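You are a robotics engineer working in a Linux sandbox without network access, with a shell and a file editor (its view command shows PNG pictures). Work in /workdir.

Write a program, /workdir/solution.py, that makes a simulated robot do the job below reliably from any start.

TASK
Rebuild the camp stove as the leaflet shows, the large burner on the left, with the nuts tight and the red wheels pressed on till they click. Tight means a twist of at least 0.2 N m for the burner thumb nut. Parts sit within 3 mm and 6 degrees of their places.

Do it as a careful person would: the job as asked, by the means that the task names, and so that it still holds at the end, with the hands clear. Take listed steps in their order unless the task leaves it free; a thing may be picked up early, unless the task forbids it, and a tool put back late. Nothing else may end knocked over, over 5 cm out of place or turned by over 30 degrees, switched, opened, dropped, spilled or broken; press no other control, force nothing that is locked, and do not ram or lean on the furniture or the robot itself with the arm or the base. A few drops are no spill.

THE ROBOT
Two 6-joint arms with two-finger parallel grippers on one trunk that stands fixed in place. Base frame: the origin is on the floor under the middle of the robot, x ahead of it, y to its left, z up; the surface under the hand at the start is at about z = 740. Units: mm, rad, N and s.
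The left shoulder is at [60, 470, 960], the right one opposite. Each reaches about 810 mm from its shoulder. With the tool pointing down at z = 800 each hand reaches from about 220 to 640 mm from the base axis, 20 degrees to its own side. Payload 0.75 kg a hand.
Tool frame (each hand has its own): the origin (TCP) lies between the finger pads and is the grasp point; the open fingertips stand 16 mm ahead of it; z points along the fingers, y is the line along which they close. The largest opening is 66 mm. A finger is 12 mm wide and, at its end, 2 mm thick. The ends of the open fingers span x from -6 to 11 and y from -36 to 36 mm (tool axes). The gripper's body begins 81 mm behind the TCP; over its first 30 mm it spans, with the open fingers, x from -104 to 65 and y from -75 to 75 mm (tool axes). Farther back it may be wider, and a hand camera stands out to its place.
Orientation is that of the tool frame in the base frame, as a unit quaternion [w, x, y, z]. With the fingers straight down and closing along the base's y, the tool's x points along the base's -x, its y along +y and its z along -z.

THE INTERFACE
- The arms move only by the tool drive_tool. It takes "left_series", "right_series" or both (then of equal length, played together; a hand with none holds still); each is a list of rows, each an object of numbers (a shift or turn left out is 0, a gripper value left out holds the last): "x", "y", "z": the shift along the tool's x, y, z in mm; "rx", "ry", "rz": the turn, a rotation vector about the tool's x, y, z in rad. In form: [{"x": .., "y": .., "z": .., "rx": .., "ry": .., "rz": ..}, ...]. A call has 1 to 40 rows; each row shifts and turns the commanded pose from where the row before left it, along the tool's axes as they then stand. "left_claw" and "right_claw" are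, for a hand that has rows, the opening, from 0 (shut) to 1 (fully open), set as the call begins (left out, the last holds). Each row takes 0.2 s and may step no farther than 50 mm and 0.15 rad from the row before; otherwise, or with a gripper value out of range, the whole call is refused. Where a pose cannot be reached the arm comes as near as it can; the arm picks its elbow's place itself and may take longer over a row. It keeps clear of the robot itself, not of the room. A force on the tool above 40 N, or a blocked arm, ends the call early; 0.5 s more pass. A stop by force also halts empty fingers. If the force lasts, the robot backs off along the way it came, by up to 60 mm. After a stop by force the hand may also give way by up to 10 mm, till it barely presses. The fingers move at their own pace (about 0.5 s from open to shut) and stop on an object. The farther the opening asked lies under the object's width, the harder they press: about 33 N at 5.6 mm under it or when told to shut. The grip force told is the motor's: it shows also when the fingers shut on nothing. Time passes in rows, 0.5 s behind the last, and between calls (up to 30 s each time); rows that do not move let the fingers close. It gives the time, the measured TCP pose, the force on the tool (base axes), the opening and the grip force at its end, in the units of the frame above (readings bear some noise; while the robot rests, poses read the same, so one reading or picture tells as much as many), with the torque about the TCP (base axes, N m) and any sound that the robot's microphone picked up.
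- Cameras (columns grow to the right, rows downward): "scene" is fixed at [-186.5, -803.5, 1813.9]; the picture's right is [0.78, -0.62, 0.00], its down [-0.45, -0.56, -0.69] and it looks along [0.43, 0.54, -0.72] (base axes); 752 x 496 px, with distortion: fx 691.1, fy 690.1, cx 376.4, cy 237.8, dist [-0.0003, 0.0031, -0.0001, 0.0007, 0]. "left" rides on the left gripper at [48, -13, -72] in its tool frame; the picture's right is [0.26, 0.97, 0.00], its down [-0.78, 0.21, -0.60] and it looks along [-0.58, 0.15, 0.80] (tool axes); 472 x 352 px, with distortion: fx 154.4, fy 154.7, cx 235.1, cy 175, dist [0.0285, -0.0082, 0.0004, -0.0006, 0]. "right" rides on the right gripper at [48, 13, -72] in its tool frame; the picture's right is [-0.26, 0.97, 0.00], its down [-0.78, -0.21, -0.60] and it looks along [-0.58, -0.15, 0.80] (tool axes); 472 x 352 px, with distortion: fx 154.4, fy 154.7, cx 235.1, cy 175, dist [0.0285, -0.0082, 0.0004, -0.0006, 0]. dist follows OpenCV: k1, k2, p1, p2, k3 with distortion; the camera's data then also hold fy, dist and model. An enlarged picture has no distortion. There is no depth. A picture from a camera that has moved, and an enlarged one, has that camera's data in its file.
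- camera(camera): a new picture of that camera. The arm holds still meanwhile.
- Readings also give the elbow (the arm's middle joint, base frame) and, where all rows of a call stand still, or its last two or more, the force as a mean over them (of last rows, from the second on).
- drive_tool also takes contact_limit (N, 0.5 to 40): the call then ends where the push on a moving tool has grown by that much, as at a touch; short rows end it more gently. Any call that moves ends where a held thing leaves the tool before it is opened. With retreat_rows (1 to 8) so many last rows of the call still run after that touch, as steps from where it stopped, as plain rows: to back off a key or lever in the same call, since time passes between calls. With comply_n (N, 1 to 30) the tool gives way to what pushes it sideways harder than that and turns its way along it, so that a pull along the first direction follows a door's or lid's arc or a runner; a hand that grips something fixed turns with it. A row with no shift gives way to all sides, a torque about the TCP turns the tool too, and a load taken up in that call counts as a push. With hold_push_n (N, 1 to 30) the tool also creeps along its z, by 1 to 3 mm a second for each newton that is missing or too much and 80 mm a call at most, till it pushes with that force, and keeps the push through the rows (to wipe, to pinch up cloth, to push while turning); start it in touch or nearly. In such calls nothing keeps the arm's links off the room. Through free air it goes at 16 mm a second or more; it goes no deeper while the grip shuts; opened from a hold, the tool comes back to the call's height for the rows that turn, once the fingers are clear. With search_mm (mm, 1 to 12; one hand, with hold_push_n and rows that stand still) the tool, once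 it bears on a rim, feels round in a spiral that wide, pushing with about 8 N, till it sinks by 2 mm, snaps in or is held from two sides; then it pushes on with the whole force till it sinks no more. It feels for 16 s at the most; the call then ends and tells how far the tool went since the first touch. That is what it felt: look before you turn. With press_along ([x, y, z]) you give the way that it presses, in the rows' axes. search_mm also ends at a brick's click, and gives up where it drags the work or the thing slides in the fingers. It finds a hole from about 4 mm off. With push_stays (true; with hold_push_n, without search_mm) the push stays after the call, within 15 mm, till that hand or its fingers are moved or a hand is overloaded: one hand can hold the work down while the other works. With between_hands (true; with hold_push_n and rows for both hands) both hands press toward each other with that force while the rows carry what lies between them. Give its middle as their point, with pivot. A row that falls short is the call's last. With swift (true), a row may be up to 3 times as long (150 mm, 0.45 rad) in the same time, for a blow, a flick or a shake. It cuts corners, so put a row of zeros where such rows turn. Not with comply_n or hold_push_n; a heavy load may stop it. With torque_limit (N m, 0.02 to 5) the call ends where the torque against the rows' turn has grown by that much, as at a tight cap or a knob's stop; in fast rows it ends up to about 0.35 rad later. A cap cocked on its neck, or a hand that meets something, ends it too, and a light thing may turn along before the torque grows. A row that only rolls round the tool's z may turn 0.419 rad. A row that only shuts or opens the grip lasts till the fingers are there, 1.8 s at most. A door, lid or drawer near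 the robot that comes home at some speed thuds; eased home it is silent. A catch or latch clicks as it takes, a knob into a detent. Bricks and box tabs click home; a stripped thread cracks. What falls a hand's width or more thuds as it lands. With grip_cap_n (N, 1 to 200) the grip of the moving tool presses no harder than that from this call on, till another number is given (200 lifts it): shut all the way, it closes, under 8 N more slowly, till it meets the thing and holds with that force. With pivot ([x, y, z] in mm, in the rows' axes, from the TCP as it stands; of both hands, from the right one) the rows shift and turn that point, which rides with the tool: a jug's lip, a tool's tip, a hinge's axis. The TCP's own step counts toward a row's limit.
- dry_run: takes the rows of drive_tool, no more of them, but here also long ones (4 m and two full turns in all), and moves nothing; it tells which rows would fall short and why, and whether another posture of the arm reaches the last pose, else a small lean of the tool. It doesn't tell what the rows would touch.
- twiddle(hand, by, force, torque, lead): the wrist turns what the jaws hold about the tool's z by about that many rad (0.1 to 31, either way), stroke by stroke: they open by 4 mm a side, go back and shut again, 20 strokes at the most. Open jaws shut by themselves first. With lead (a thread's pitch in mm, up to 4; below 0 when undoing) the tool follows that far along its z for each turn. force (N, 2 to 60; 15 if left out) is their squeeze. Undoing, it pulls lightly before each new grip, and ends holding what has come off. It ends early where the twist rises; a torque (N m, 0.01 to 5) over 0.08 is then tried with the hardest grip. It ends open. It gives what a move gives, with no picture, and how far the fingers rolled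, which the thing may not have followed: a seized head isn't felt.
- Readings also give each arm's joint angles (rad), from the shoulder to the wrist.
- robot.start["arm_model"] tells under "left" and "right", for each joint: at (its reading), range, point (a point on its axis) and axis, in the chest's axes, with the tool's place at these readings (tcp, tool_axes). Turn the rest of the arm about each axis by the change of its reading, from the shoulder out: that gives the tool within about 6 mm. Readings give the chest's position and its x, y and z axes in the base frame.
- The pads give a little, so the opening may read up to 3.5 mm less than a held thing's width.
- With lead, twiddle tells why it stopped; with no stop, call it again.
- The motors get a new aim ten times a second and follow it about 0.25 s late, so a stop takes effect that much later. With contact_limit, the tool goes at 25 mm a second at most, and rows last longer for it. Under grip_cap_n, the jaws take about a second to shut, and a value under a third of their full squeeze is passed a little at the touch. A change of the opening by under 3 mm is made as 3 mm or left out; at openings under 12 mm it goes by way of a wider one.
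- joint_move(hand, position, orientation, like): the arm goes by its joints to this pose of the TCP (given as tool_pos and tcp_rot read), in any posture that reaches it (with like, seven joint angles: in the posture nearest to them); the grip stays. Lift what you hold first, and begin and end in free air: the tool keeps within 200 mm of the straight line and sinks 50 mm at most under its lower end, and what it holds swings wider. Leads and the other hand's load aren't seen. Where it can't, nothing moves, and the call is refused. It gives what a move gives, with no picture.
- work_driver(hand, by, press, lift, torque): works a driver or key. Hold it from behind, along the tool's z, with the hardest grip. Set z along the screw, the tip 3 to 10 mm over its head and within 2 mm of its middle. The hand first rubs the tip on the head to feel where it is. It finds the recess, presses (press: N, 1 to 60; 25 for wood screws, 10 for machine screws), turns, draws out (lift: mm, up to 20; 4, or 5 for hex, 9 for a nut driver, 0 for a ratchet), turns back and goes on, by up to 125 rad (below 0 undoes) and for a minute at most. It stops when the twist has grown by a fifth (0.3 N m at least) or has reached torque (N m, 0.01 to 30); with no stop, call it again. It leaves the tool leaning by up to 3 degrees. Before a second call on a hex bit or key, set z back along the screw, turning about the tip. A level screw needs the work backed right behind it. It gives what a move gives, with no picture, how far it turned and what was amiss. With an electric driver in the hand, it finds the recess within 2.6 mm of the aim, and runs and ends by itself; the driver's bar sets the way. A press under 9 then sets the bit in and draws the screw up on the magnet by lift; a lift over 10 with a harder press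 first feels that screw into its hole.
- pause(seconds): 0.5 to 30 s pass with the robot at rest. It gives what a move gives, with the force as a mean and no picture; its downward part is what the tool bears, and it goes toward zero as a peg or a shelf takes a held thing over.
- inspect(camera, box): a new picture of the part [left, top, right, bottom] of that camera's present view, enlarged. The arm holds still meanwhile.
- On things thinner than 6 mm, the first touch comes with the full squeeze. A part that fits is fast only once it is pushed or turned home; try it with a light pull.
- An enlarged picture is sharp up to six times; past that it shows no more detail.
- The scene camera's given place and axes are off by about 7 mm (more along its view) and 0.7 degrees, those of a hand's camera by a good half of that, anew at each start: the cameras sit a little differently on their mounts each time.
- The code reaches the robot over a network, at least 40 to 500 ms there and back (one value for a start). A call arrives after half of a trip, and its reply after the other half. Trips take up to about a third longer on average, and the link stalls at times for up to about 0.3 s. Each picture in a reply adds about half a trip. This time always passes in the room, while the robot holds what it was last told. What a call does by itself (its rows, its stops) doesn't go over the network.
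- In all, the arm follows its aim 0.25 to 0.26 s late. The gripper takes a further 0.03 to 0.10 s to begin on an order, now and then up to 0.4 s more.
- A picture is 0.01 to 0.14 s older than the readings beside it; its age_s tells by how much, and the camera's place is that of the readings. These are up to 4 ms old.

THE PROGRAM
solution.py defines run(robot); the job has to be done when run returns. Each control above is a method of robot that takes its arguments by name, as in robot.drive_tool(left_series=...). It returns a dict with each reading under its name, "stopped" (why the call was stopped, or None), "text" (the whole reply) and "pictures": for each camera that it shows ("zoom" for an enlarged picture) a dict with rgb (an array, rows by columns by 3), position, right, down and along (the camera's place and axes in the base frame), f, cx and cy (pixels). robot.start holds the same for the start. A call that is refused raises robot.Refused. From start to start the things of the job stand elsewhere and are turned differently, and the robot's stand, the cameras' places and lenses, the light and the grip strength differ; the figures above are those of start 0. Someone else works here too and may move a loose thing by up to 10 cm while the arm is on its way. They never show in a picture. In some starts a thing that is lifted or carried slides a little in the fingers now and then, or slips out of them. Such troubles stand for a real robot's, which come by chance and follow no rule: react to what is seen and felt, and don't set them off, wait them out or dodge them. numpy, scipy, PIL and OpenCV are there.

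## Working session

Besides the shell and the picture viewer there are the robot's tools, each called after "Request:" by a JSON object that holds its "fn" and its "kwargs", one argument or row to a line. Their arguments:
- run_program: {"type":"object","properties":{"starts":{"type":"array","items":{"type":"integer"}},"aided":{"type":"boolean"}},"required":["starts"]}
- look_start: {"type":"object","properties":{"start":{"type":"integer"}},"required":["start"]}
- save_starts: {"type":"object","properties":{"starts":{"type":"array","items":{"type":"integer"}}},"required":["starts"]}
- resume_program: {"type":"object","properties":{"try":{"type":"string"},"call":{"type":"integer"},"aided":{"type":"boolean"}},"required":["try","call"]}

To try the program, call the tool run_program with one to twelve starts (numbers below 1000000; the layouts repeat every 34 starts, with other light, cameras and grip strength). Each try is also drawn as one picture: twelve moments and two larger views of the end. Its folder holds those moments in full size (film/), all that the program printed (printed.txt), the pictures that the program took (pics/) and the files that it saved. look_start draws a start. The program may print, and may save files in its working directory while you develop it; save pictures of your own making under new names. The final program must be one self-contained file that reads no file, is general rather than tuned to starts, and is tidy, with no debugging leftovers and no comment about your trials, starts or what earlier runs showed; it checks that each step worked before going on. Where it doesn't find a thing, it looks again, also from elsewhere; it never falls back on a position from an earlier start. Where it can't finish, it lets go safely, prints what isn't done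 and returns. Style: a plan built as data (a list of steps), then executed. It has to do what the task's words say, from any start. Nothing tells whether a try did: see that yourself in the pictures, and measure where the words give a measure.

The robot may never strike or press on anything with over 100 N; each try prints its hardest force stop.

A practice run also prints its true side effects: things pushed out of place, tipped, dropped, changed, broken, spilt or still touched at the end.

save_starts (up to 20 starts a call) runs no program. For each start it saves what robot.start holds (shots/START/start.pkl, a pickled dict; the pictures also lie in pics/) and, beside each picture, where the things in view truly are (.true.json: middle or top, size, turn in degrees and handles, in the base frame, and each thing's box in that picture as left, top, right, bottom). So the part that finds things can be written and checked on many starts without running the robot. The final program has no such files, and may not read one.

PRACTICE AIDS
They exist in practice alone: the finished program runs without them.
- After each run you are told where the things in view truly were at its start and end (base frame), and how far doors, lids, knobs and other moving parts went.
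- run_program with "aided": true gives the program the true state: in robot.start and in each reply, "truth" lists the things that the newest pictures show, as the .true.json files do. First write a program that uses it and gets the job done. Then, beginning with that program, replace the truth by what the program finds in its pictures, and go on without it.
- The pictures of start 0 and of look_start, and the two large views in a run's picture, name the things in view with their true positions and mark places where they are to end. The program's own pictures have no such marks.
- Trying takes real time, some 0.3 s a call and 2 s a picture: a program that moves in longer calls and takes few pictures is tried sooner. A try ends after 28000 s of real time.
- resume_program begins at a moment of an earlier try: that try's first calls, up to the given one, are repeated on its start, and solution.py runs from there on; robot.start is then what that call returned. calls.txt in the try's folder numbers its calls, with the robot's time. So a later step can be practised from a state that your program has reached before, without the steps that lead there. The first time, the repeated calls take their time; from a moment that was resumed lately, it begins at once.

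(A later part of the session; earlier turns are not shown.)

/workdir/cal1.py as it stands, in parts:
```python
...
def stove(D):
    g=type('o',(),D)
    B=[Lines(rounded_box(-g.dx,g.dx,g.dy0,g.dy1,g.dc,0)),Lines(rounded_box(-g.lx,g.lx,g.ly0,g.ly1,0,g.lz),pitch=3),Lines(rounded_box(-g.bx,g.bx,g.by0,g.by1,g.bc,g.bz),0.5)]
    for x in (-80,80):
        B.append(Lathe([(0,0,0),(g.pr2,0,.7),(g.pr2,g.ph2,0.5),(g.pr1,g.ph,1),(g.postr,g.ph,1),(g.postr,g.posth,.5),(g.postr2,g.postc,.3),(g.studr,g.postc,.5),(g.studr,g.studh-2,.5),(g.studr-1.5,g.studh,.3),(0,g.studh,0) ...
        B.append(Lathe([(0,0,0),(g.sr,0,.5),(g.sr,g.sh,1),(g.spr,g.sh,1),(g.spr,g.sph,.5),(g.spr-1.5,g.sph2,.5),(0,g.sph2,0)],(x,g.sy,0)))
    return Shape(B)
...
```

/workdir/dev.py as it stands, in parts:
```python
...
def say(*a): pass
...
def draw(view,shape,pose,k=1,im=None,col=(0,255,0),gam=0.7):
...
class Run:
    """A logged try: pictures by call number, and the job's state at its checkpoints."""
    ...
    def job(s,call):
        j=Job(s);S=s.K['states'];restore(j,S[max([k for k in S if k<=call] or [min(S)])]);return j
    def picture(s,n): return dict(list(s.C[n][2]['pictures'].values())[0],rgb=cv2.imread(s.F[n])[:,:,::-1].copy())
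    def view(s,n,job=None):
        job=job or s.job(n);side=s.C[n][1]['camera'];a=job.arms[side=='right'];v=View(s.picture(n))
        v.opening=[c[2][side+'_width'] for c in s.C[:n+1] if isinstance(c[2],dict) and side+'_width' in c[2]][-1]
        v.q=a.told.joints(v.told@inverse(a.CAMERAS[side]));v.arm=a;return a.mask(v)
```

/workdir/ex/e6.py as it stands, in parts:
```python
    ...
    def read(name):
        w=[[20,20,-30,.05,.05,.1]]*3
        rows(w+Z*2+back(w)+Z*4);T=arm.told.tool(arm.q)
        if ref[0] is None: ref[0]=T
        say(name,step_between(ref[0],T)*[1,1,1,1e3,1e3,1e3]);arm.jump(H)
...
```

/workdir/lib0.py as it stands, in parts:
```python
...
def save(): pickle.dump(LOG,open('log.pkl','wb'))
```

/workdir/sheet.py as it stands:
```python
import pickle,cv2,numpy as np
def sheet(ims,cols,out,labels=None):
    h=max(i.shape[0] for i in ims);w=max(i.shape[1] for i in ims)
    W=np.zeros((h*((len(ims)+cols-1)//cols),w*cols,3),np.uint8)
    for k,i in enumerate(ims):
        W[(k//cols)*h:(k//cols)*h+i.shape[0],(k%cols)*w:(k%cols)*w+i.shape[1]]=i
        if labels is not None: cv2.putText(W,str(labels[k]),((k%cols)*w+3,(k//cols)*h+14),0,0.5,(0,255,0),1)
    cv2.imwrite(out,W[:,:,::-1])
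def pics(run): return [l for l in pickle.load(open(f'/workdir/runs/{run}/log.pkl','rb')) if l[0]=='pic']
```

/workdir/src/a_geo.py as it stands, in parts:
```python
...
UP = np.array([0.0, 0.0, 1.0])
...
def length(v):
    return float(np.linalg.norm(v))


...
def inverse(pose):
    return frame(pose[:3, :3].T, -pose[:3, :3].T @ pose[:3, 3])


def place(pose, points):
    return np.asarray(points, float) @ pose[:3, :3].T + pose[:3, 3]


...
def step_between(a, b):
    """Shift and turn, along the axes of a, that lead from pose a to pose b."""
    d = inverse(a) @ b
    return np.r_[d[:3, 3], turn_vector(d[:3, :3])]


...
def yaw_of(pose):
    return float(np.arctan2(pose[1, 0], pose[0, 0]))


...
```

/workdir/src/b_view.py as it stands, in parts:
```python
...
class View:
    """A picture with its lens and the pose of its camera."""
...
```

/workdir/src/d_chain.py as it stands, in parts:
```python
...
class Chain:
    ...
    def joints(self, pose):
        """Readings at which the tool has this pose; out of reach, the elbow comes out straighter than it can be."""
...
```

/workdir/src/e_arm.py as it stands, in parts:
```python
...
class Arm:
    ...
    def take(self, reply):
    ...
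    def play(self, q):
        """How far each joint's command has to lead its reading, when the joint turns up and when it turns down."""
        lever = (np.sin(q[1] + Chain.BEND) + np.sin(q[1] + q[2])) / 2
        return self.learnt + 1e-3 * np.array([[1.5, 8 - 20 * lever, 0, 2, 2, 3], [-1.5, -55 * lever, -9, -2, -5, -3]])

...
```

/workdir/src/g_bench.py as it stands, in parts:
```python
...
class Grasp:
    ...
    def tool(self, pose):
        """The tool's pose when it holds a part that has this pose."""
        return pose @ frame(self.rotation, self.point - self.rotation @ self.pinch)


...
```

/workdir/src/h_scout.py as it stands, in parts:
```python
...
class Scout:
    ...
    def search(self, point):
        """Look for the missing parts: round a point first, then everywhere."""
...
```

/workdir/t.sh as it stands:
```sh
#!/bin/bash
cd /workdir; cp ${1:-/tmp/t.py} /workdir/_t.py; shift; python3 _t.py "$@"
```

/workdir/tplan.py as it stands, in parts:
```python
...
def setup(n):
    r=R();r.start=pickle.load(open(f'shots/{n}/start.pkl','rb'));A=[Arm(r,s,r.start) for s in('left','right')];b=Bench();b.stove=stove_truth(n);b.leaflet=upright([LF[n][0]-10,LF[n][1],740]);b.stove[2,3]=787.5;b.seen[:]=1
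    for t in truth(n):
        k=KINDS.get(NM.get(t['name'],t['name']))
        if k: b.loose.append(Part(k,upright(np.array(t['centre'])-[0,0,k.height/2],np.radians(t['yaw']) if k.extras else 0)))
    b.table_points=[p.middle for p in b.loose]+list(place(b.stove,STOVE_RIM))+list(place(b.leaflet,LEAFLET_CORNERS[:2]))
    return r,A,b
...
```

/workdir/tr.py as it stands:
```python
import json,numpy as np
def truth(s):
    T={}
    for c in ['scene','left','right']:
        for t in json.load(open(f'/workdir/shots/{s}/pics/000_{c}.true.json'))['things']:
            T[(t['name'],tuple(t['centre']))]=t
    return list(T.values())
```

```bash
cd /workdir; cat > /tmp/t.py <<'E'
from dev import *
from tplan import setup
for n in range(34):
    r,A,b=setup(n)
    d=[[round(length((place(b.stove,p)-a.shoulder)[:2])) for a in A] for p in ([-80,0,0],[80,0,0],[-80,-90,0],[80,-90,0])]
    print(n,b.stove[:2,3].round(),round(np.degrees(yaw_of(b.stove))),d,[a.shoulder.round().tolist() for a in A], '***' if max(min(d[0]),min(d[1]))>700 else '')
E
./t.sh
```

```text
0 [463.  68.] -89 [[514, 737], [629, 611], [449, 691], [576, 555]] [[60.0, 470.0, 960.0], [60.0, -470.0, 960.0]] 
1 [ 450. -137.] 180 [[768, 576], [682, 455], [699, 632], [603, 524]] [[60.0, 470.0, 960.0], [60.0, -470.0, 960.0]] 
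2 [478.  19.] -92 [[561, 708], [674, 583], [495, 661], [620, 525]] [[60.0, 470.0, 960.0], [60.0, -470.0, 960.0]] 
3 [480. -25.] -90 [[591, 672], [712, 557], [530, 620], [663, 492]] [[60.0, 470.0, 960.0], [60.0, -470.0, 960.0]] 
4 [ 480. -125.] -90 [[665, 598], [795, 497], [612, 538], [751, 423]] [[60.0, 470.0, 960.0], [60.0, -470.0, 960.0]] 
5 [538. -26.] -90 [[634, 709], [748, 601], [569, 652], [694, 532]] [[60.0, 470.0, 960.0], [60.0, -470.0, 960.0]] 
6 [534.  41.] 0 [[582, 645], [701, 754], [652, 577], [759, 696]] [[60.0, 470.0, 960.0], [60.0, -470.0, 960.0]] ***
7 [480. -25.] -90 [[591, 672], [712, 556], [530, 620], [663, 492]] [[60.0, 470.0, 960.0], [60.0, -470.0, 960.0]] 
8 [530.  25.] -90 [[595, 743], [705, 627], [527, 689], [648, 563]] [[60.0, 470.0, 960.0], [60.0, -470.0, 960.0]] 
9 [480. -25.] -90 [[590, 672], [712, 556], [530, 620], [663, 492]] [[60.0, 470.0, 960.0], [60.0, -470.0, 960.0]] 
10 [546.  -1.] 171 [[743, 726], [613, 630], [700, 795], [560, 709]] [[60.0, 470.0, 960.0], [60.0, -470.0, 960.0]] ***
11 [530.  25.] -90 [[595, 743], [705, 627], [527, 689], [648, 563]] [[60.0, 470.0, 960.0], [60.0, -470.0, 960.0]] 
12 [452. -78.] -90 [[611, 614], [740, 501], [557, 561], [697, 434]] [[60.0, 470.0, 960.0], [60.0, -470.0, 960.0]] 
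13 [ 480. -125.] -90 [[665, 598], [795, 497], [612, 538], [751, 423]] [[60.0, 470.0, 960.0], [60.0, -470.0, 960.0]] 
14 [559. -24.] 175 [[765, 726], [642, 617], [716, 789], [583, 690]] [[60.0, 470.0, 960.0], [60.0, -470.0, 960.0]] ***
15 [ 430. -152.] 179 [[769, 550], [685, 431], [699, 607], [605, 502]] [[60.0, 470.0, 960.0], [60.0, -470.0, 960.0]] 
16 [530. -75.] -90 [[661, 668], [782, 566], [601, 608], [731, 494]] [[60.0, 470.0, 960.0], [60.0, -470.0, 960.0]] 
17 [480. -75.] -90 [[627, 634], [753, 525], [570, 578], [707, 456]] [[60.0, 470.0, 960.0], [60.0, -470.0, 960.0]] 
18 [480.  25.] -90 [[556, 712], [672, 590], [492, 663], [620, 530]] [[60.0, 470.0, 960.0], [60.0, -470.0, 960.0]] 
19 [530. -75.] -90 [[661, 668], [782, 566], [600, 608], [731, 494]] [[60.0, 470.0, 960.0], [60.0, -470.0, 960.0]] 
20 [530. -25.] -90 [[627, 705], [743, 595], [563, 648], [689, 527]] [[60.0, 470.0, 960.0], [60.0, -470.0, 960.0]] 
21 [530. -75.] -90 [[661, 668], [782, 566], [601, 608], [732, 494]] [[60.0, 470.0, 960.0], [60.0, -470.0, 960.0]] 
22 [491.  32.] -7 [[554, 621], [679, 709], [620, 543], [733, 642]] [[60.0, 470.0, 960.0], [60.0, -470.0, 960.0]] 
23 [480. -25.] -90 [[591, 672], [712, 556], [530, 620], [663, 492]] [[60.0, 470.0, 960.0], [60.0, -470.0, 960.0]] 
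24 [580. -75.] -90 [[698, 704], [813, 608], [633, 641], [759, 533]] [[60.0, 470.0, 960.0], [60.0, -470.0, 960.0]] 
25 [575.  87.] 179 [[708, 814], [578, 708], [665, 879], [525, 781]] [[60.0, 470.0, 960.0], [60.0, -470.0, 960.0]] ***
26 [436.   3.] -8 [[544, 568], [660, 649], [615, 487], [720, 579]] [[60.0, 470.0, 960.0], [60.0, -470.0, 960.0]] 
27 [ 530. -125.] -90 [[697, 634], [823, 540], [640, 570], [775, 463]] [[60.0, 470.0, 960.0], [60.0, -470.0, 960.0]] 
28 [480. -25.] -90 [[590, 672], [712, 557], [530, 620], [663, 492]] [[60.0, 470.0, 960.0], [60.0, -470.0, 960.0]] 
29 [513.   4.] 0 [[597, 603], [708, 713], [669, 535], [770, 657]] [[60.0, 470.0, 960.0], [60.0, -470.0, 960.0]] ***
30 [ 508. -152.] -5 [[717, 491], [821, 613], [792, 431], [887, 565]] [[60.0, 470.0, 960.0], [60.0, -470.0, 960.0]] 
31 [522. -26.] -165 [[719, 711], [645, 571], [646, 755], [562, 625]] [[60.0, 470.0, 960.0], [60.0, -470.0, 960.0]] ***
32 [480. -25.] -90 [[590, 672], [712, 556], [530, 620], [663, 492]] [[60.0, 470.0, 960.0], [60.0, -470.0, 960.0]] 
33 [455. -27.] 176 [[691, 646], [584, 548], [634, 714], [514, 627]] [[60.0, 470.0, 960.0], [60.0, -470.0, 960.0]] 
```

```bash
cd /workdir; cat pm2.py | head -60; cat > /tmp/t.py <<'E'
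from dev import *
import collections
rows=[]
for s in (0,1,2,4,5,6,7,8,10,11,12,13):
    R=Run(f'024_start{s}');M={m[1]:m for m in R.K['moves']}
    prev=-5;k=0
    for n,miss in R.K['settle']:
        k=k+1 if n==prev+1 else 0;prev=n
        m=M[n];q=m[3];rad=np.array([np.cos(q[0]),np.sin(q[0]),0]);tan=np.cross(UP,rad)
        rows.append([s,k,q[2],miss@rad,miss@tan,miss[2],m[6] is not None])
r=np.array(rows,float)
for lo,hi in ((0,.7),(.7,1.1),(1.1,3)):
  for k in range(4):
    x=r[(r[:,1]==k)&(r[:,2]>lo)&(r[:,2]<=hi)]
    print(lo,k,len(x),'mean',x[:,3:6].mean(0),'sd',x[:,3:6].std(0),'max',np.abs(x[:,3:6]).max(0))
E
./t.sh
```

```text
from pm import *
import sys
D={}
for m in moves(sys.argv[1:] or ['023']):
    if not(m['free'] and m['rest']) or abs(m['tr'][1])<5: continue
    ch=Chain([60,470,960]);q=m['q'];lever=(np.sin(q[1]+Chain.BEND)+np.sin(q[1]+q[2]))/2
    play=np.array([[1.5,8-20*lever,0,2,2,3],[-1.5,-55*lever,-9,-2,-5,-3]])
    r=m['e']-np.where(m['tr']>0,play[0],play[1]);J=ch.jacobian(q)
    if abs(m['tr'][2])<5: r[2]=0
    c=(J[2]**2/Arm.STIFFNESS).sum()*1e-3
    D.setdefault((m['load'],m['tr'][1]>0),[]).append((J[2]@r/1e3,c))
for k,v in sorted(D.items(),key=str): v=np.array(v);print(k,len(v),'z',v[:,0].mean().round(1),v[:,0].std().round(1),'N',(v[:,0]/v[:,1]).mean().round(2),'c',v[:,1].mean().round(1))
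0 0 32 mean [-0.23 -0.06 -0.99] sd [1.47 0.82 3.6 ] max [4.56 2.15 9.21]
0 1 12 mean [-0.26  0.3  -1.31] sd [1.4  0.79 3.08] max [2.81 1.56 7.81]
0 2 8 mean [-0.74  0.32 -1.21] sd [0.97 0.61 2.93] max [2.01 1.17 7.41]
0 3 7 mean [-0.43  0.43 -1.48] sd [0.65 0.49 2.4 ] max [1.4  0.97 4.51]
0.7 0 145 mean [-0.32  0.   -1.05] sd [1.28 0.89 2.54] max [ 3.87  2.53 11.49]
0.7 1 85 mean [-0.19 -0.02 -0.94] sd [1.03 0.78 1.82] max [2.59 1.81 7.24]
0.7 2 53 mean [-0.36  0.14 -0.33] sd [1.06 0.84 2.12] max [2.78 2.16 6.4 ]
0.7 3 38 mean [-0.67  0.04 -0.59] sd [1.06 0.72 2.02] max [3.09 1.44 4.88]
1.1 0 223 mean [ 0.33 -0.03 -0.08] sd [1.13 0.72 1.36] max [4.12 2.35 8.06]
1.1 1 84 mean [ 0.07  0.01 -0.4 ] sd [1.17 0.7  1.53] max [2.9  1.83 6.68]
1.1 2 42 mean [-0.12 -0.13 -0.29] sd [1.24 0.72 1.73] max [2.94 2.26 5.98]
1.1 3 23 mean [ 0.19 -0.07 -0.47] sd [1.01 0.7  1.55] max [2.36 1.93 4.17]
```

```bash
cd /workdir; cat > /tmp/t.py <<'E'
from dev import *
np.set_printoptions(precision=1)
for s in (5,8):
    R=Run(f'024_start{s}');M={m[1]:m for m in R.K['moves']};S=dict(R.K['settle'])
    cnt=0
    for n in sorted(S):
        if n+1 in S and n+2 in S and n-1 not in S:
            cnt+=1
            if cnt>4: break
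            print('start',s,'call',n,M[n][0],'q',np.round(M[n][3],2).tolist(),M[n][6])
            k=n;p=[m for m in R.K['moves'] if m[1]<n and m[0]==M[n][0]][-1]
            while k in S or k-1 in S:
                m=M.get(k)
                if m is None: break
                print('  dcmd',1e3*(m[2]-p[2]),'dq',1e3*(m[3]-p[3]),'lead',1e3*(m[2]-m[3]),'miss',S.get(k))
                p=m;k+=1
E
./t.sh
```

```text
start 5 call 85 left q [-0.72, 0.83, 0.94, 0.02, 0.97, 0.07] large dish
  dcmd [ -2.1 -45.7  39.4   2.1 -46.4  -8.7] dq [ -1.6  -0.6  21.3  -0.9 -34.2  -2.9] lead [ -4.7 -54.9   6.4  -2.   -9.2  -2.4] miss [ 1.8  0.7 -1.3]
  dcmd [-1.  -0.   5.9  5.7 -6.4 -1.8] dq [ 0.4  0.4 -2.  -2.5  0.9  1.4] lead [ -6.  -55.3  14.3   6.1 -16.6  -5.7] miss [1.9 0.4 1.1]
  dcmd [-0.1  0.3  6.8  0.1 -8.6  1.3] dq [-2.4 -1.1  7.8  1.2 -6.7 -3. ] lead [ -3.8 -54.   13.3   5.  -18.5  -1.5] miss [ 0.6 -0.2  1.4]
  dcmd [   0.1  114.2   59.8   -0.1 -133.8    1.8] dq [  -0.4   63.    79.4    3.  -152.7    0.8] lead [-3.3 -2.8 -6.4  1.9  0.4 -0.5] miss None
start 5 call 107 right q [0.67, 0.88, 0.81, -0.05, 1.26, 0.02] small dish
  dcmd [ -4.9 -69.5  67.9  -0.9 -63.   -5. ] dq [ -2.  -26.8  59.8  -0.7 -60.6 -10.9] lead [ -2.5 -66.2  24.9  -0.9 -19.5   0.8] miss [ 1.5  1.1 -0.5]
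  dcmd [ 0.1 -2.7  8.6 -0.2 -9.6  5.5] dq [ -0.2  -5.3  19.1  -1.5 -15.5   7.2] lead [ -2.2 -63.5  14.4   0.5 -13.6  -0.8] miss [ 1.1  0.3 -1.1]
  dcmd [ 0.3 -0.2  6.   1.3 -5.9 -4.8] dq [-0.9 -2.2  6.1  2.1 -4.7 -1.1] lead [ -1.1 -61.5  14.3  -0.3 -14.8  -4.5] miss [0.9 0.  0.3]
  dcmd [ 4.4 -1.2  5.8 -0.7 -6.2 -1.9] dq [  0.7  -5.8  13.5   0.9 -12.3  -5.4] lead [  2.7 -57.    6.5  -2.   -8.7  -1. ] miss [0.4 0.4 1.7]
  dcmd [  -0.   106.8   74.8   -2.3 -133.7    7.3] dq [   0.1   57.6   83.3   -0.7 -141.6    2.7] lead [ 2.6 -7.8 -2.  -3.6 -0.8  3.5] miss None
start 5 call 180 right q [0.67, 0.88, 0.83, -0.04, 1.28, 0.01] small ribbed ring
  dcmd [  0.7   1.7  14.8  -2.2 -15.5   1.6] dq [  0.8   4.4  16.3  -0.9 -16.1   2.4] lead [ 4.1 -8.2 -8.4 -4.8 -0.8  0.6] miss [-1.6 -0.8 -3.3]
  dcmd [ -0.    0.9 -14.6  -1.2  -4.4   1.2] dq [  1.3   5.2 -18.7  -6.3   2.8   1.6] lead [  2.7 -12.5  -4.3   0.3  -8.    0.3] miss [1.5 0.8 1.6]
  dcmd [ -6.8 -44.3  21.3   7.6  -5.4  -0.2] dq [ -0.6  -7.2  19.9   4.6 -12.2  -1. ] lead [ -3.5 -49.6  -2.8   3.3  -1.2   1. ] miss [-0.1  0.4  1.8]
  dcmd [  -0.4   91.8   67.1    0.3 -112.9    0.8] dq [  -1.1   48.2   66.4    0.6 -108.9    1.7] lead [-2.8 -6.1 -2.2  3.  -5.2  0.1] miss None
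start 5 call 201 left q [-0.72, 0.85, 0.92, 0.03, 0.99, 0.07] large plain ring
  dcmd [ -2.   14.9 -17.6  10.7 -11.9  -7.7] dq [ -1.6  15.8 -13.8  11.9  -5.   -6.3] lead [ -3.  -13.   -8.2   4.3 -11.5  -7. ] miss [-0.5  0.9 -1.3]
  dcmd [-0.7 -0.5 17.3  1.1 -6.9 -1.4] dq [ 0.2 -0.6  7.2  0.1 -6.6 -0.1] lead [ -3.9 -12.9   1.9   5.3 -11.7  -8.4] miss [-0.8  1.3 -1.1]
  dcmd [-0.9  3.7  1.1  1.1 -6.4 -1.4] dq [ -0.4   1.3   2.    0.1 -13.9  -2.6] lead [ -4.4 -10.5   1.    6.2  -4.1  -7.2] miss [ 0.6 -0.3  0.5]
  dcmd [ -0.5  45.4  43.5   1.  -86.2  -2.1] dq [  0.1  41.2  43.3   4.  -84.   -1.8] lead [-4.9 -6.3  1.2  3.2 -6.4 -7.5] miss None
start 8 call 148 right q [0.75, 0.87, 0.84, -0.08, 1.1, 0.05] small ribbed ring
  dcmd [ -0.1   1.6   0.7  -1.5 -19.6   3.1] dq [  3.2   0.9  -1.2  -6.8 -17.5  15.4] lead [ -0.3  -3.8 -17.6   2.3   2.1  -5.4] miss [0.5 1.9 3.8]
  dcmd [-3.8  2.9 22.8  5.4 -2.  -5.8] dq [ 0.2  4.4  8.4 -0.2 -1.8  1.5] lead [ -4.3  -5.3  -3.3   7.9   2.  -12.7] miss [-1.1  0.4  0.2]
  dcmd [-0.1  1.8  1.8  1.7 -8.2 -3.1] dq [ -0.2   3.4   1.    4.4   0.9 -11.6] lead [-4.2 -6.9 -2.5  5.2 -7.1 -4.1] miss [-2.2  0.3 -0.4]
  dcmd [-0.1  1.2  5.7  0.9 -7.5  1.7] dq [-1.6  7.5 -1.1  3.3 -1.  -4.4] lead [ -2.6 -13.1   4.2   2.7 -13.5   1.9] miss [-2.2 -0.1 -2.6]
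  dcmd [  -0.8   46.5   60.9   -7.6 -108.6    4.9] dq [  -3.1   37.9   67.6   -2.4 -119.     4.5] lead [-0.3 -4.6 -2.5 -2.5 -3.1  2.3] miss None
start 8 call 170 left q [-0.63, 0.71, 1.16, -0.12, 0.95, 0.02] large plain ring
  dcmd [ -0.3  -1.2  39.9  -5.7 -48.6  -0.4] dq [ -3.2   2.4  36.3   0.7 -51.3  -4.4] lead [ -2.1 -16.1   4.7  -5.5  -9.1  -2.5] miss [-0.8 -0.3 -1.7]
  dcmd [ 6.  -1.3  3.4 -1.6 -6.1  4.3] dq [ 1.3 -0.4  4.5 -5.8 -3.2  2.4] lead [  2.6 -17.    3.7  -1.2 -12.   -0.6] miss [-1.5 -0.2 -0.7]
  dcmd [ 0.   1.5  2.7  0.2 -6.5  1.9] dq [ 0.1 -1.1  3.   2.2 -9.7  0.4] lead [  2.6 -14.4   3.3  -3.2  -8.8   1. ] miss [-0.2 -0.5  1.4]
  dcmd [  1.   59.   39.2  -3.  -89.4   3.1] dq [   1.9   47.6   46.8   -6.  -101.5    7.3] lead [ 1.7 -3.  -4.2 -0.3  3.3 -3.2] miss None
start 8 call 222 right q [0.33, 0.58, 1.72, 0.29, 0.66, -1.08] None
  dcmd [ -0.9  21.5  -1.    9.8 -22.6 -13. ] dq [  0.3  25.6   0.2   2.8 -13.7  -2.8] lead [ -3.1  -6.3  -2.7  11.2  -9.2 -10.3] miss [-2.  -0.8 -1.5]
  dcmd [ 0.8  3.7 -0.7  4.  -5.9 -4.5] dq [-1.   5.6 -0.9  6.4 -5.1 -6.8] lead [ -1.3  -8.2  -2.5   8.7 -10.1  -8. ] miss [-1.4 -0.5 -1.6]
  dcmd [-0.3  1.5  0.6  2.7 -6.  -3.3] dq [ -1.6  -0.6   0.4  10.6  -9.6 -14.5] lead [-0.  -6.  -2.3  0.8 -6.5  3.2] miss [0.7 0.4 1.2]
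  dcmd [  3.8  38.7   5.9  15.3 -34.3 -19. ] dq [  3.2  36.    5.6  10.6 -37.8 -13. ] lead [ 0.6 -3.3 -2.   5.5 -2.9 -2.8] miss None
start 8 call 232 right q [0.75, 0.88, 0.84, -0.07, 1.11, 0.04] small ribbed ring
  dcmd [  2.2   5.1  10.1  -4.4 -14.1   4.8] dq [  6.5  -0.3  12.3 -11.3 -14.7  10.7] lead [ 2.9 -4.7 -6.5 -0.8 -4.1  4.2] miss [-1.  -0.6  0.1]
  dcmd [-4.7  3.  -6.3  1.7 -2.5 -0.2] dq [ 1.3  5.9 -1.9 -3.4 -2.9  7.1] lead [ -3.1  -7.6 -10.9   4.3  -3.7  -3. ] miss [-0.8 -0.1 -0.7]
  dcmd [-0.1  1.8  0.3  5.4 -6.9 -6.7] dq [-0.7  2.3 -5.   4.9  2.8 -0.5] lead [ -2.6  -8.1  -5.6   4.8 -13.3  -9.2] miss [-0.9  0.6  1.4]
  dcmd [ 0.1  1.7 16.1  0.2 -7.6 -1.9] dq [ -1.1   4.3   1.9   4.9 -10.1 -11.1] lead [ -1.4 -10.7   8.7   0.2 -10.9  -0.1] miss [-0.4  1.6  0.7]
  dcmd [ -0.7  26.6  44.8  -7.4 -69.9   9.3] dq [ -1.4  21.1  54.5  -5.8 -76.6   7.5] lead [-0.7 -5.2 -1.  -1.4 -4.2  1.6] miss None
```

```bash
cd /workdir; cat > /tmp/t.py <<'E'
from dev import *
np.set_printoptions(precision=2)
R=Run('024_start8');j=R.job(100)
D=[];P=[];rest=[]
for n,c in enumerate(R.C[1:],1):
    if c[0]=='drive_tool' and isinstance(c[2],dict):
        a=j.arms['right_series' in c[1]];a.take(c[2]);ang=np.delete(a.angles,2)
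        D.append(1e3*(a.q-ang))
        if n+1 in R.F and R.C[n+1][1]['camera']==a.side and c[1][a.side+'_series'][-1]=={'x':0.0}:
            v=View(R.picture(n+1));q=a.told.joints(v.told@inverse(a.CAMERAS[a.side]))
            P.append(np.r_[1e3*(q-a.q),1e3*(q-ang),(a.told.tool(q)-a.told.tool(a.q))[:3,3],(a.told.tool(q)-a.told.tool(ang))[:3,3]])
D=np.array(D);P=np.array(P)
print('pose-angles',D.mean(0),D.std(0));print(len(P),'\n',P.mean(0),'\n',P.std(0))
for n in range(222,226): print({k:v for k,v in R.C[n][2].items() if k.startswith('right')})
print(R.C[223][1])
E
./t.sh
```

```text
pose-angles [-544.94   -2.28    2.85  -71.91   -0.91  -59.23] [ 658.2     1.16    2.17  392.97    1.79 1463.77]
97 
 [   0.45   -2.9     4.85   -0.94   -1.58    1.39 -564.65   -5.24    7.87  -78.19   -2.74  -13.7    -0.66    0.23    0.11   -0.92 -305.2     0.48] 
 [  0.77   2.53   5.78   1.34   3.91   1.78 671.64   2.59   5.86 226.77   3.91 902.88   0.31   0.26   0.43   0.38 352.53   0.51]
{'right_tool_pos': [500.7, -284.0, 785.2], 'right_tcp_rot': [0.12, -0.557, 0.82, 0.058], 'right_wrist_force': [-4.8, -1.6, 3.9], 'right_mean force': [-4.48, -1.07, 3.19], 'right_torque': [-0.1, 0.26, 0.09], 'right_width': 52.3, 'right_gripper_force': 0.0, 'right_joint angles': [0.326, 0.579, 0.0, 1.723, 0.291, 0.656, -1.084], 'right_elbow': [263.1, -401.0, 1178.1], "right joints allow a turn about the tool's z of": [4.014, -1.92]}
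{'right_tool_pos': [501.2, -283.8, 783.1], 'right_tcp_rot': [0.121, -0.557, 0.82, 0.059], 'right_wrist_force': [-6.6, -2.0, 2.4], 'right_mean force': [-5.23, -2.07, 3.18], 'right_torque': [-0.08, 0.12, 0.03], 'right_width': 52.3, 'right_gripper_force': 0.2, 'right_joint angles': [0.326, 0.585, 0.0, 1.723, 0.293, 0.651, -1.086], 'right_elbow': [263.9, -401.0, 1176.9], "right joints allow a turn about the tool's z of": [4.014, -1.92]}
{'right_tool_pos': [503.2, -283.1, 783.9], 'right_tcp_rot': [0.127, -0.558, 0.818, 0.059], 'right_wrist_force': [-1.7, -1.1, 3.3], 'right_mean force': [-1.45, 0.04, 3.13], 'right_torque': [-0.06, 0.26, 0.08], 'right_width': 52.3, 'right_gripper_force': 0.1, 'right_joint angles': [0.325, 0.585, 0.0, 1.723, 0.307, 0.641, -1.105], 'right_elbow': [263.9, -401.0, 1176.9], "right joints allow a turn about the tool's z of": [4.189, -1.92]}
{'right_tool_pos': [501.5, -282.8, 766.7], 'right_tcp_rot': [0.125, -0.558, 0.818, 0.058], 'right_wrist_force': [2.2, 0.3, 3.1], 'right_mean force': [1.15, 0.14, 3.7], 'right_torque': [-0.04, 0.28, 0.09], 'right_width': 52.3, 'right_gripper_force': 0.1, 'right_joint angles': [0.326, 0.621, 0.0, 1.726, 0.316, 0.606, -1.115], 'right_elbow': [271.0, -398.0, 1169.0], "right joints allow a turn about the tool's z of": [4.189, -1.92]}
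{'right_series': [{'x': 0.4, 'y': 1.2000000000000002, 'z': 0.6000000000000001, 'rx': -0.0033161255787892262, 'ry': 0.004886921905584123, 'rz': -0.0008726646259971648}, {'x': -1.0, 'y': -1.4000000000000001, 'z': 0.9, 'rx': 0.005061454830783556, 'ry': -0.007853981633974483, 'rz': -0.0006981317007977319}, {'x': 0.0}, {'x': 0.0}]}
```

```bash
cd /workdir; cat > /tmp/t.py <<'E'
from dev import *
np.set_printoptions(precision=2)
for s in (8,5):
 R=Run(f'024_start{s}');j=R.job(100)
 for a in j.arms:
  P=[];Q=[]
  sg=np.array([-1,1,1,-1,1,-1]) if a.side=='left' else 1
  for n,c in enumerate(R.C[1:],1):
    if c[0]=='drive_tool' and isinstance(c[2],dict) and a.side+'_series' in c[1]:
        a.take(c[2]);ang=np.delete(a.angles,2)*sg
        Q.append(step_between(a.told.tool(ang),a.told.tool(a.q)))
        if n+1 in R.F and R.C[n+1][1]['camera']==a.side and c[1][a.side+'_series'][-1]=={'x':0.0}:
            v=View(R.picture(n+1));C=v.told@inverse(a.CAMERAS[a.side]);A=a.told.tool(ang);T=a.told.tool(a.q)
            P.append(np.array([step_between(A,T),step_between(A,C),step_between(T,C)])*[1,1,1,1e3,1e3,1e3])
  P=np.array(P);V=P.var(0);Q=np.array(Q)*[1,1,1,1e3,1e3,1e3]
  print(s,a.side,len(P),'all',Q.mean(0),Q.std(0));print(' mean',P.mean(0).tolist().__repr__()[:0],P.mean(0)[0],P.mean(0)[1])
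  print('  angles',np.sqrt(np.abs(V[0]+V[1]-V[2])/2),'pose',np.sqrt(np.abs(V[0]+V[2]-V[1])/2),'cam',np.sqrt(np.abs(V[1]+V[2]-V[0])/2))
E
./t.sh
```

```text
8 left 48 all [ 0.05  0.01 -0.48  0.05 -0.76 -0.7 ] [0.37 0.37 0.34 1.05 1.14 1.13]
 mean  [ 0.14  0.07 -0.43 -0.13 -0.9  -0.85] [ 1.07  0.04 -0.32  0.77 -0.84 -0.22]
  angles [0.34 0.44 0.27 0.55 0.72 0.65] pose [0.14 0.25 0.03 0.79 0.81 0.79] cam [0.33 0.5  0.18 0.43 0.44 0.21]
8 right 49 all [ 0.01  0.07 -0.49 -0.1  -0.82  0.81] [0.39 0.38 0.37 1.13 1.1  1.17]
 mean  [ 0.19  0.08 -0.47 -0.21 -0.72  0.94] [ 0.28  0.3  -1.02  0.06  0.    1.22]
  angles [0.34 0.39 0.31 0.67 0.79 1.05] pose [0.09 0.02 0.14 0.83 0.92 0.73] cam [0.26 0.2  0.19 0.24 0.17 0.09]
5 left 56 all [-0.08  0.16 -0.58  0.01 -0.8  -0.93] [0.42 0.37 0.37 1.17 1.1  1.21]
 mean  [ 0.05  0.17 -0.62  0.01 -0.85 -1.03] [ 0.32 -0.65 -0.47 -0.51 -1.69 -1.87]
  angles [0.2  0.29 0.32 0.54 0.82 0.72] pose [0.28 0.1  0.15 0.75 0.72 0.71] cam [0.43 0.35 0.3  0.41 0.74 0.12]
5 right 53 all [-0.08  0.02 -0.54 -0.12 -0.79  0.77] [0.39 0.31 0.34 1.1  1.15 1.13]
 mean  [-0.    0.   -0.58 -0.34 -1.09  1.22] [ 0.24 -0.18 -1.31  0.14 -1.66 -0.23]
  angles [0.3  0.37 0.32 0.59 0.83 0.84] pose [0.02 0.11 0.1  0.77 0.87 0.68] cam [0.22 0.25 0.24 0.44 0.53 0.16]
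```

```bash
cd /workdir; cat > /tmp/t.py <<'E'
from dev import *
import re
np.set_printoptions(precision=1)
rows=[];allm=[]
for s in (0,1,2,4,5,6,7,8,10,11,12,13):
    R=Run(f'024_start{s}');M={m[1]:m for m in R.K['moves']};S=dict(R.K['settle']);j=R.job(100)
    for l in open(R.d+'/say.txt'):
        m=re.match(r'\[(\d+) \d+s\]   down \[(.*?)\]',l)
        if not m: continue
        n=int(m[1])
        if n-1 not in S or M[n][6]: continue
        miss=np.array(m[2].split(),float);q=M[n][3];rad=np.array([np.cos(q[0]),np.sin(q[0]),0]);tan=np.cross(UP,rad)
        k=0
        while n-1-k in S:k+=1
        rows.append([s,k,q[2],miss@rad,miss@tan,miss[2],S[n-1]@rad,S[n-1]@tan,S[n-1][2]])
    for m in R.K['moves']:
        if R.K['free'].get(m[1]) is None or not m[7]: continue
        a=j.arms[m[0]=='right'];a.learnt=np.zeros((2,6));pl=a.play(m[3])
        isdown=m[1]-1 in S and m[1] not in S and not m[6]
        if R.K['free'][m[1]] or isdown:
            allm.append(np.r_[s+100*(m[0]=='right'),isdown,m[4],m[2]-m[3],m[3],np.where(m[4]>0,pl[0],pl[1]),m[6] is not None])
r=np.array(rows,float)
for lo,hi in ((0,.7),(.7,1.1),(1.1,3)):
  for k in ((1,),(2,3,4)):
    x=r[np.isin(r[:,1],k)&(r[:,2]>lo)&(r[:,2]<=hi)]
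    print(lo,k,len(x),'mean',x[:,3:6].mean(0),'sd',x[:,3:6].std(0),'max',np.abs(x[:,3:6]).max(0))
A=np.array(allm);np.save('/tmp/A.npy',A)
for i in range(6):
    print('joint',i)
    for sg in (1,-1):
        out=''
        for lo,hi in ((2,6),(6,15),(15,40),(40,150),(150,9000)):
            t=A[:,2+i]*1e3*sg;x=A[(t>lo)&(t<=hi)];e=1e3*(x[:,8+i]-x[:,20+i])
            within=np.concatenate([e[x[:,0]==g]-e[x[:,0]==g].mean() for g in set(x[:,0])]) if len(x) else e
            out+=f' | {len(x):4d} {e.mean():5.1f} {e.std():4.1f} {within.std():4.1f}'
        print('  ',sg,out)
E
./t.sh 2>&1 | grep -v Warn
```

```text
0 (1,) 15 mean [-0.2 -0.6 -0.6] sd [0.8 0.7 1.8] max [1.6 1.7 4.1]
0 (2, 3, 4) 5 mean [-0.7 -0.6 -2.1] sd [0.6 0.3 1.3] max [1.5 1.1 4.3]
0.7 (1,) 30 mean [ 0.  -0.1  0.2] sd [0.9 0.6 1.2] max [2.8 1.2 3.4]
0.7 (2, 3, 4) 10 mean [-0.2  0.2  0. ] sd [0.9 0.8 1.7] max [2.2 1.8 4.4]
1.1 (1,) 116 mean [0.5 0.  0.2] sd [1.1 0.6 0.9] max [4.8 2.1 3.2]
1.1 (2, 3, 4) 41 mean [0.6 0.1 0.4] sd [1.5 0.6 1.3] max [4.8 1.8 6.4]
joint 0
   1  |  137   1.7  1.3  1.2 |   12   0.9  1.2  0.3 |    9   1.4  2.3  0.4 |   61   0.5  2.1  1.6 |  191   1.5  5.2  4.9
   -1  |  138  -1.6  1.8  1.5 |   10  -1.3  1.3  0.5 |   15   0.7  1.8  0.5 |   84  -1.1  2.7  1.8 |  296  -2.4 18.2 16.8
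joint 1
   1  |  171   0.4  4.2  3.7 |  151   2.4  4.5  4.2 |  304   2.9  4.4  4.1 |  251   2.2  4.1  3.9 |  435   5.1 25.6 24.2
   -1  |   58  -4.1  4.9  3.7 |   62  -6.8  5.4  3.5 |   93  -1.4  5.5  4.7 |  186  -0.7  4.7  4.3 |  154  -0.9  4.5  4.1
joint 2
   1  |  229  -2.0  6.5  6.0 |  256  -0.7  6.3  6.0 |  267   0.3  8.2  7.7 |  120   1.1  8.3  7.1 |  179   0.9  5.0  4.6
   -1  |   77  -2.1  4.0  3.6 |   80  -3.8  5.7  4.6 |   56  -7.6  8.2  5.6 |  245  -4.6 14.3 13.7 |  220  -7.9 14.0 13.2
joint 3
   1  |  195   0.7  2.9  2.6 |  138   0.5  4.0  3.7 |   83   1.3  5.4  4.6 |   91   0.3  4.2  3.7 |  223   2.2  5.6  5.3
   -1  |  194   0.0  2.8  2.7 |  144  -1.1  4.2  3.7 |   94  -1.2  4.8  4.4 |   84  -0.1  4.6  3.8 |  180  -5.1 37.4 35.5
joint 4
   1  |   21  -1.2  3.9  1.5 |   17   1.7  6.0  2.2 |   13   3.2  5.8  2.2 |  266   1.6  6.2  5.8 |  213   1.4 11.3 10.8
   -1  |  124   2.3  4.9  4.3 |  270   0.6  5.7  5.2 |  406   0.7  5.2  4.9 |  371   0.1 12.7 12.0 |  231   0.5  7.1  6.9
joint 5
   1  |  169  -0.4  3.5  3.1 |  148   0.3  5.1  4.6 |  105  -0.1  5.3  4.8 |  115   1.8 23.6 22.0 |  239   0.1  4.3  4.1
   -1  |  147  -0.5  3.4  3.1 |  147  -0.0  4.8  4.5 |  111   0.2  5.5  4.9 |   83   0.2  5.7  5.0 |  304  -0.3  5.4  5.2
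```

```bash
cd /workdir; cat > /tmp/t.py <<'E'
import re,glob,collections,numpy as np
np.set_printoptions(precision=1,suppress=True,linewidth=200)
D=collections.defaultdict(list)
for f in sorted(glob.glob('runs/02[34]*/say.txt')):
    L=open(f).read().splitlines();kind=None
    for a,b,c in zip(L,L[1:],L[2:]):
        m=re.search(r'fetch (.*?) (left|right) Grasp ([\d.]+)',a)
        if m: kind=m[1].replace('large ','').replace('small ','');lean=float(m[3])
        if ' down ' in a and 'in hand' in b:
            v=np.array(re.search(r'\[([^\]]*)\] [\d.]+$',b)[1].split(),float);d=np.array(re.search(r'down \[(.*?)\]',a)[1].split(),float)
            D[kind].append([lean,v[0],v[4],np.hypot(*d[:2]),d[2]])
for k,v in D.items():
    v=np.array(v);print(k,len(v));print('  pivot',np.sort(v[:,2]));print('  lateral',np.sort(v[:,3])[-8:],'z',np.sort(v[:,4])[[0,1,2,-5,-4,-3,-2,-1]])
E
./t.sh
```

```text
dish 24
  pivot [-1.2 -0.7 -0.3 -0.1  0.1  0.2  0.2  0.3  0.3  0.4  0.4  0.4  0.4  0.5  0.7  0.7  0.8  1.   1.2  1.4  1.4  1.4  1.8  2.1]
  lateral [0.9 1.  1.  1.1 1.2 1.3 1.5 1.7] z [0.3 0.3 0.4 1.3 1.3 1.3 1.4 1.5]
ribbed ring 52
  pivot [-0.6 -0.4 -0.3 -0.3 -0.3 -0.3 -0.2 -0.2 -0.1 -0.1 -0.1 -0.1 -0.1 -0.1 -0.1 -0.   0.   0.   0.   0.1  0.1  0.1  0.1  0.1  0.2  0.2  0.2  0.2  0.2  0.3  0.3  0.3  0.3  0.3  0.4  0.4  0.4  0.4  0.4
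  0.5  0.5  0.5  0.6  1.   1.4  1.4  6.1  9.2 12.7 14.9 16.7 20.2]
  lateral [2.  2.6 2.9 2.9 3.1 3.5 4.  4.1] z [ 0.2  0.3  0.3 13.1 14.3 14.9 15.1 16.2]
plain ring 26
  pivot [-0.8 -0.5 -0.1 -0.1 -0.1 -0.  -0.  -0.   0.   0.   0.1  0.1  0.1  0.1  0.1  0.1  0.2  0.2  0.2  0.2  0.2  0.3  0.3  0.5  0.6  0.9]
  lateral [1.3 1.3 1.6 1.7 2.1 2.7 2.9 4. ] z [-0.3 -0.2 -0.2  1.5  1.9  5.4  7.1 26.6]
plate 22
  pivot [-4.3 -1.3 -0.4 -0.3 -0.3 -0.2 -0.1 -0.1 -0.1 -0.1 -0.1 -0.   0.   0.   0.   0.1  0.1  0.1  0.2  0.2  0.2  0.5]
  lateral [0.8 0.9 1.  1.2 1.5 1.8 1.8 2.4] z [-0.1 -0.1 -0.1  1.   1.1  1.1  1.2  1.3]
thumb nut 19
  pivot [-0.5 -0.5 -0.5 -0.5 -0.3 -0.3 -0.3 -0.2 -0.1 -0.   0.   0.1  0.1  0.1  0.1  0.1  0.1  0.5  0.7]
  lateral [0.8 0.9 0.9 1.1 1.1 1.3 1.3 1.3] z [-0.2 -0.1  0.   0.7  0.7  0.7  1.1  1.2]
pan support 15
  pivot [-0.5 -0.4 -0.1 -0.   0.   0.   0.1  0.1  0.1  0.1  0.1  0.3  0.3  0.4  0.7]
  lateral [1.  1.2 1.5 1.6 1.9 2.1 2.2 2.3] z [0.4 0.7 0.9 1.6 1.7 1.8 1.8 1.9]
red wheel 14
  pivot [-0.2 -0.1 -0.1 -0.1 -0.1 -0.1 -0.1 -0.   0.   0.   0.1  0.1  0.3  0.7]
  lateral [1.2 1.4 1.4 1.6 1.8 1.9 2.  2.5] z [-0.7 -0.2 -0.1  0.3  0.6  0.9  0.9  1.3]
```

```bash
cd /workdir; cat > /tmp/t.py <<'E'
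from dev import *
ims=[];lab=[]
for name,calls in (('024_start13',[159,177,190,192]),('024_start5',[233,249,262,264])):
    R=Run(name)
    for n in calls:
        while n not in R.F: n-=1
        j=R.job(n);v=R.view(n,j)
        im=draw(v,None,None,1);ims.append(im);lab.append(f'{name[4:]} {n}')
sheet(ims,4,'pics/a.png',lab)
R=Run('024_start13')
for n in range(160,168): print(n,R.C[n][0],R.C[n][1].get('left_claw'),R.C[n][2].get('left_width'),R.C[n][2].get('left_tool_pos'),R.C[n][2].get('left_wrist_force'))
print([t for t in truth(13) if 'plain' in t['name']])
R=Run('024_start11')
for n in range(163,170): print(n,R.C[n][0],R.C[n][1].get('left_claw'),R.C[n][2].get('left_width'),R.C[n][2].get('left_tool_pos'),R.C[n][2].get('left_wrist_force'))
print([t for t in truth(11) if 'plain' in t['name']])
E
./t.sh
```

```text
160 drive_tool None 64.4 [335.3, 186.9, 796.1] [1.6, -0.1, 3.9]
161 drive_tool None 64.4 [334.2, 187.3, 785.7] [-2.8, 2.7, 4.8]
162 drive_tool None 64.4 [334.6, 186.0, 782.6] [-1.6, 2.2, 3.5]
163 drive_tool None 64.6 [337.3, 184.7, 767.3] [-6.5, 4.3, 6.3]
164 drive_tool None 64.4 [337.6, 184.6, 767.3] [3.6, -0.3, 8.1]
165 drive_tool None 64.0 [336.9, 185.0, 767.2] [-0.6, 1.6, 8.1]
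166 drive_tool 0.0 0.0 [335.1, 184.8, 767.4] [-4.1, 0.6, 9.9]
167 pause None 0.0 [335.1, 184.8, 767.4] [-2.9, 1.5, 9.7]
[{'name': 'large plain ring', 'centre': [335.0, 187.0, 752.0], 'size': [56.0, 56.0, 8.0], 'yaw': -90.0, 'tilt': 0, 'foot_top_z': [748.0, 756.0]}, {'name': 'small plain ring', 'centre': [454.0, -551.0, 752.0], 'size': [42.0, 42.0, 8.0], 'yaw': -120.0, 'tilt': 0, 'foot_top_z': [748.0, 756.0], 'box': [145, 163, 165, 178]}]
163 drive_tool None 64.2 [393.0, 252.8, 793.1] [0.9, -0.6, 3.9]
164 drive_tool None 64.2 [392.8, 252.2, 782.6] [1.5, -0.7, 4.1]
165 drive_tool None 64.2 [391.6, 252.2, 763.8] [-0.5, 1.5, 8.5]
166 drive_tool None 64.3 [391.9, 252.2, 763.7] [-1.5, 1.1, 9.4]
167 drive_tool None 64.3 [392.0, 252.2, 763.6] [-1.1, 3.3, 16.2]
168 drive_tool 0.0 64.3 [391.5, 251.2, 763.8] [-2.5, 0.8, 1.9]
169 pause None 55.5 [391.7, 251.2, 763.9] [-2.5, 1.4, -1.1]
[{'name': 'large plain ring', 'centre': [392.0, 256.0, 752.0], 'size': [56.0, 56.0, 8.0], 'yaw': 62.0, 'tilt': 0, 'foot_top_z': [748.0, 756.0], 'box': [440, 49, 479, 87]}, {'name': 'small plain ring', 'centre': [316.0, -314.0, 744.0], 'size': [42.0, 42.0, 8.0], 'yaw': -89.0, 'tilt': 0, 'foot_top_z': [740.0, 748.0], 'box': [151, 107, 173, 128]}]
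```

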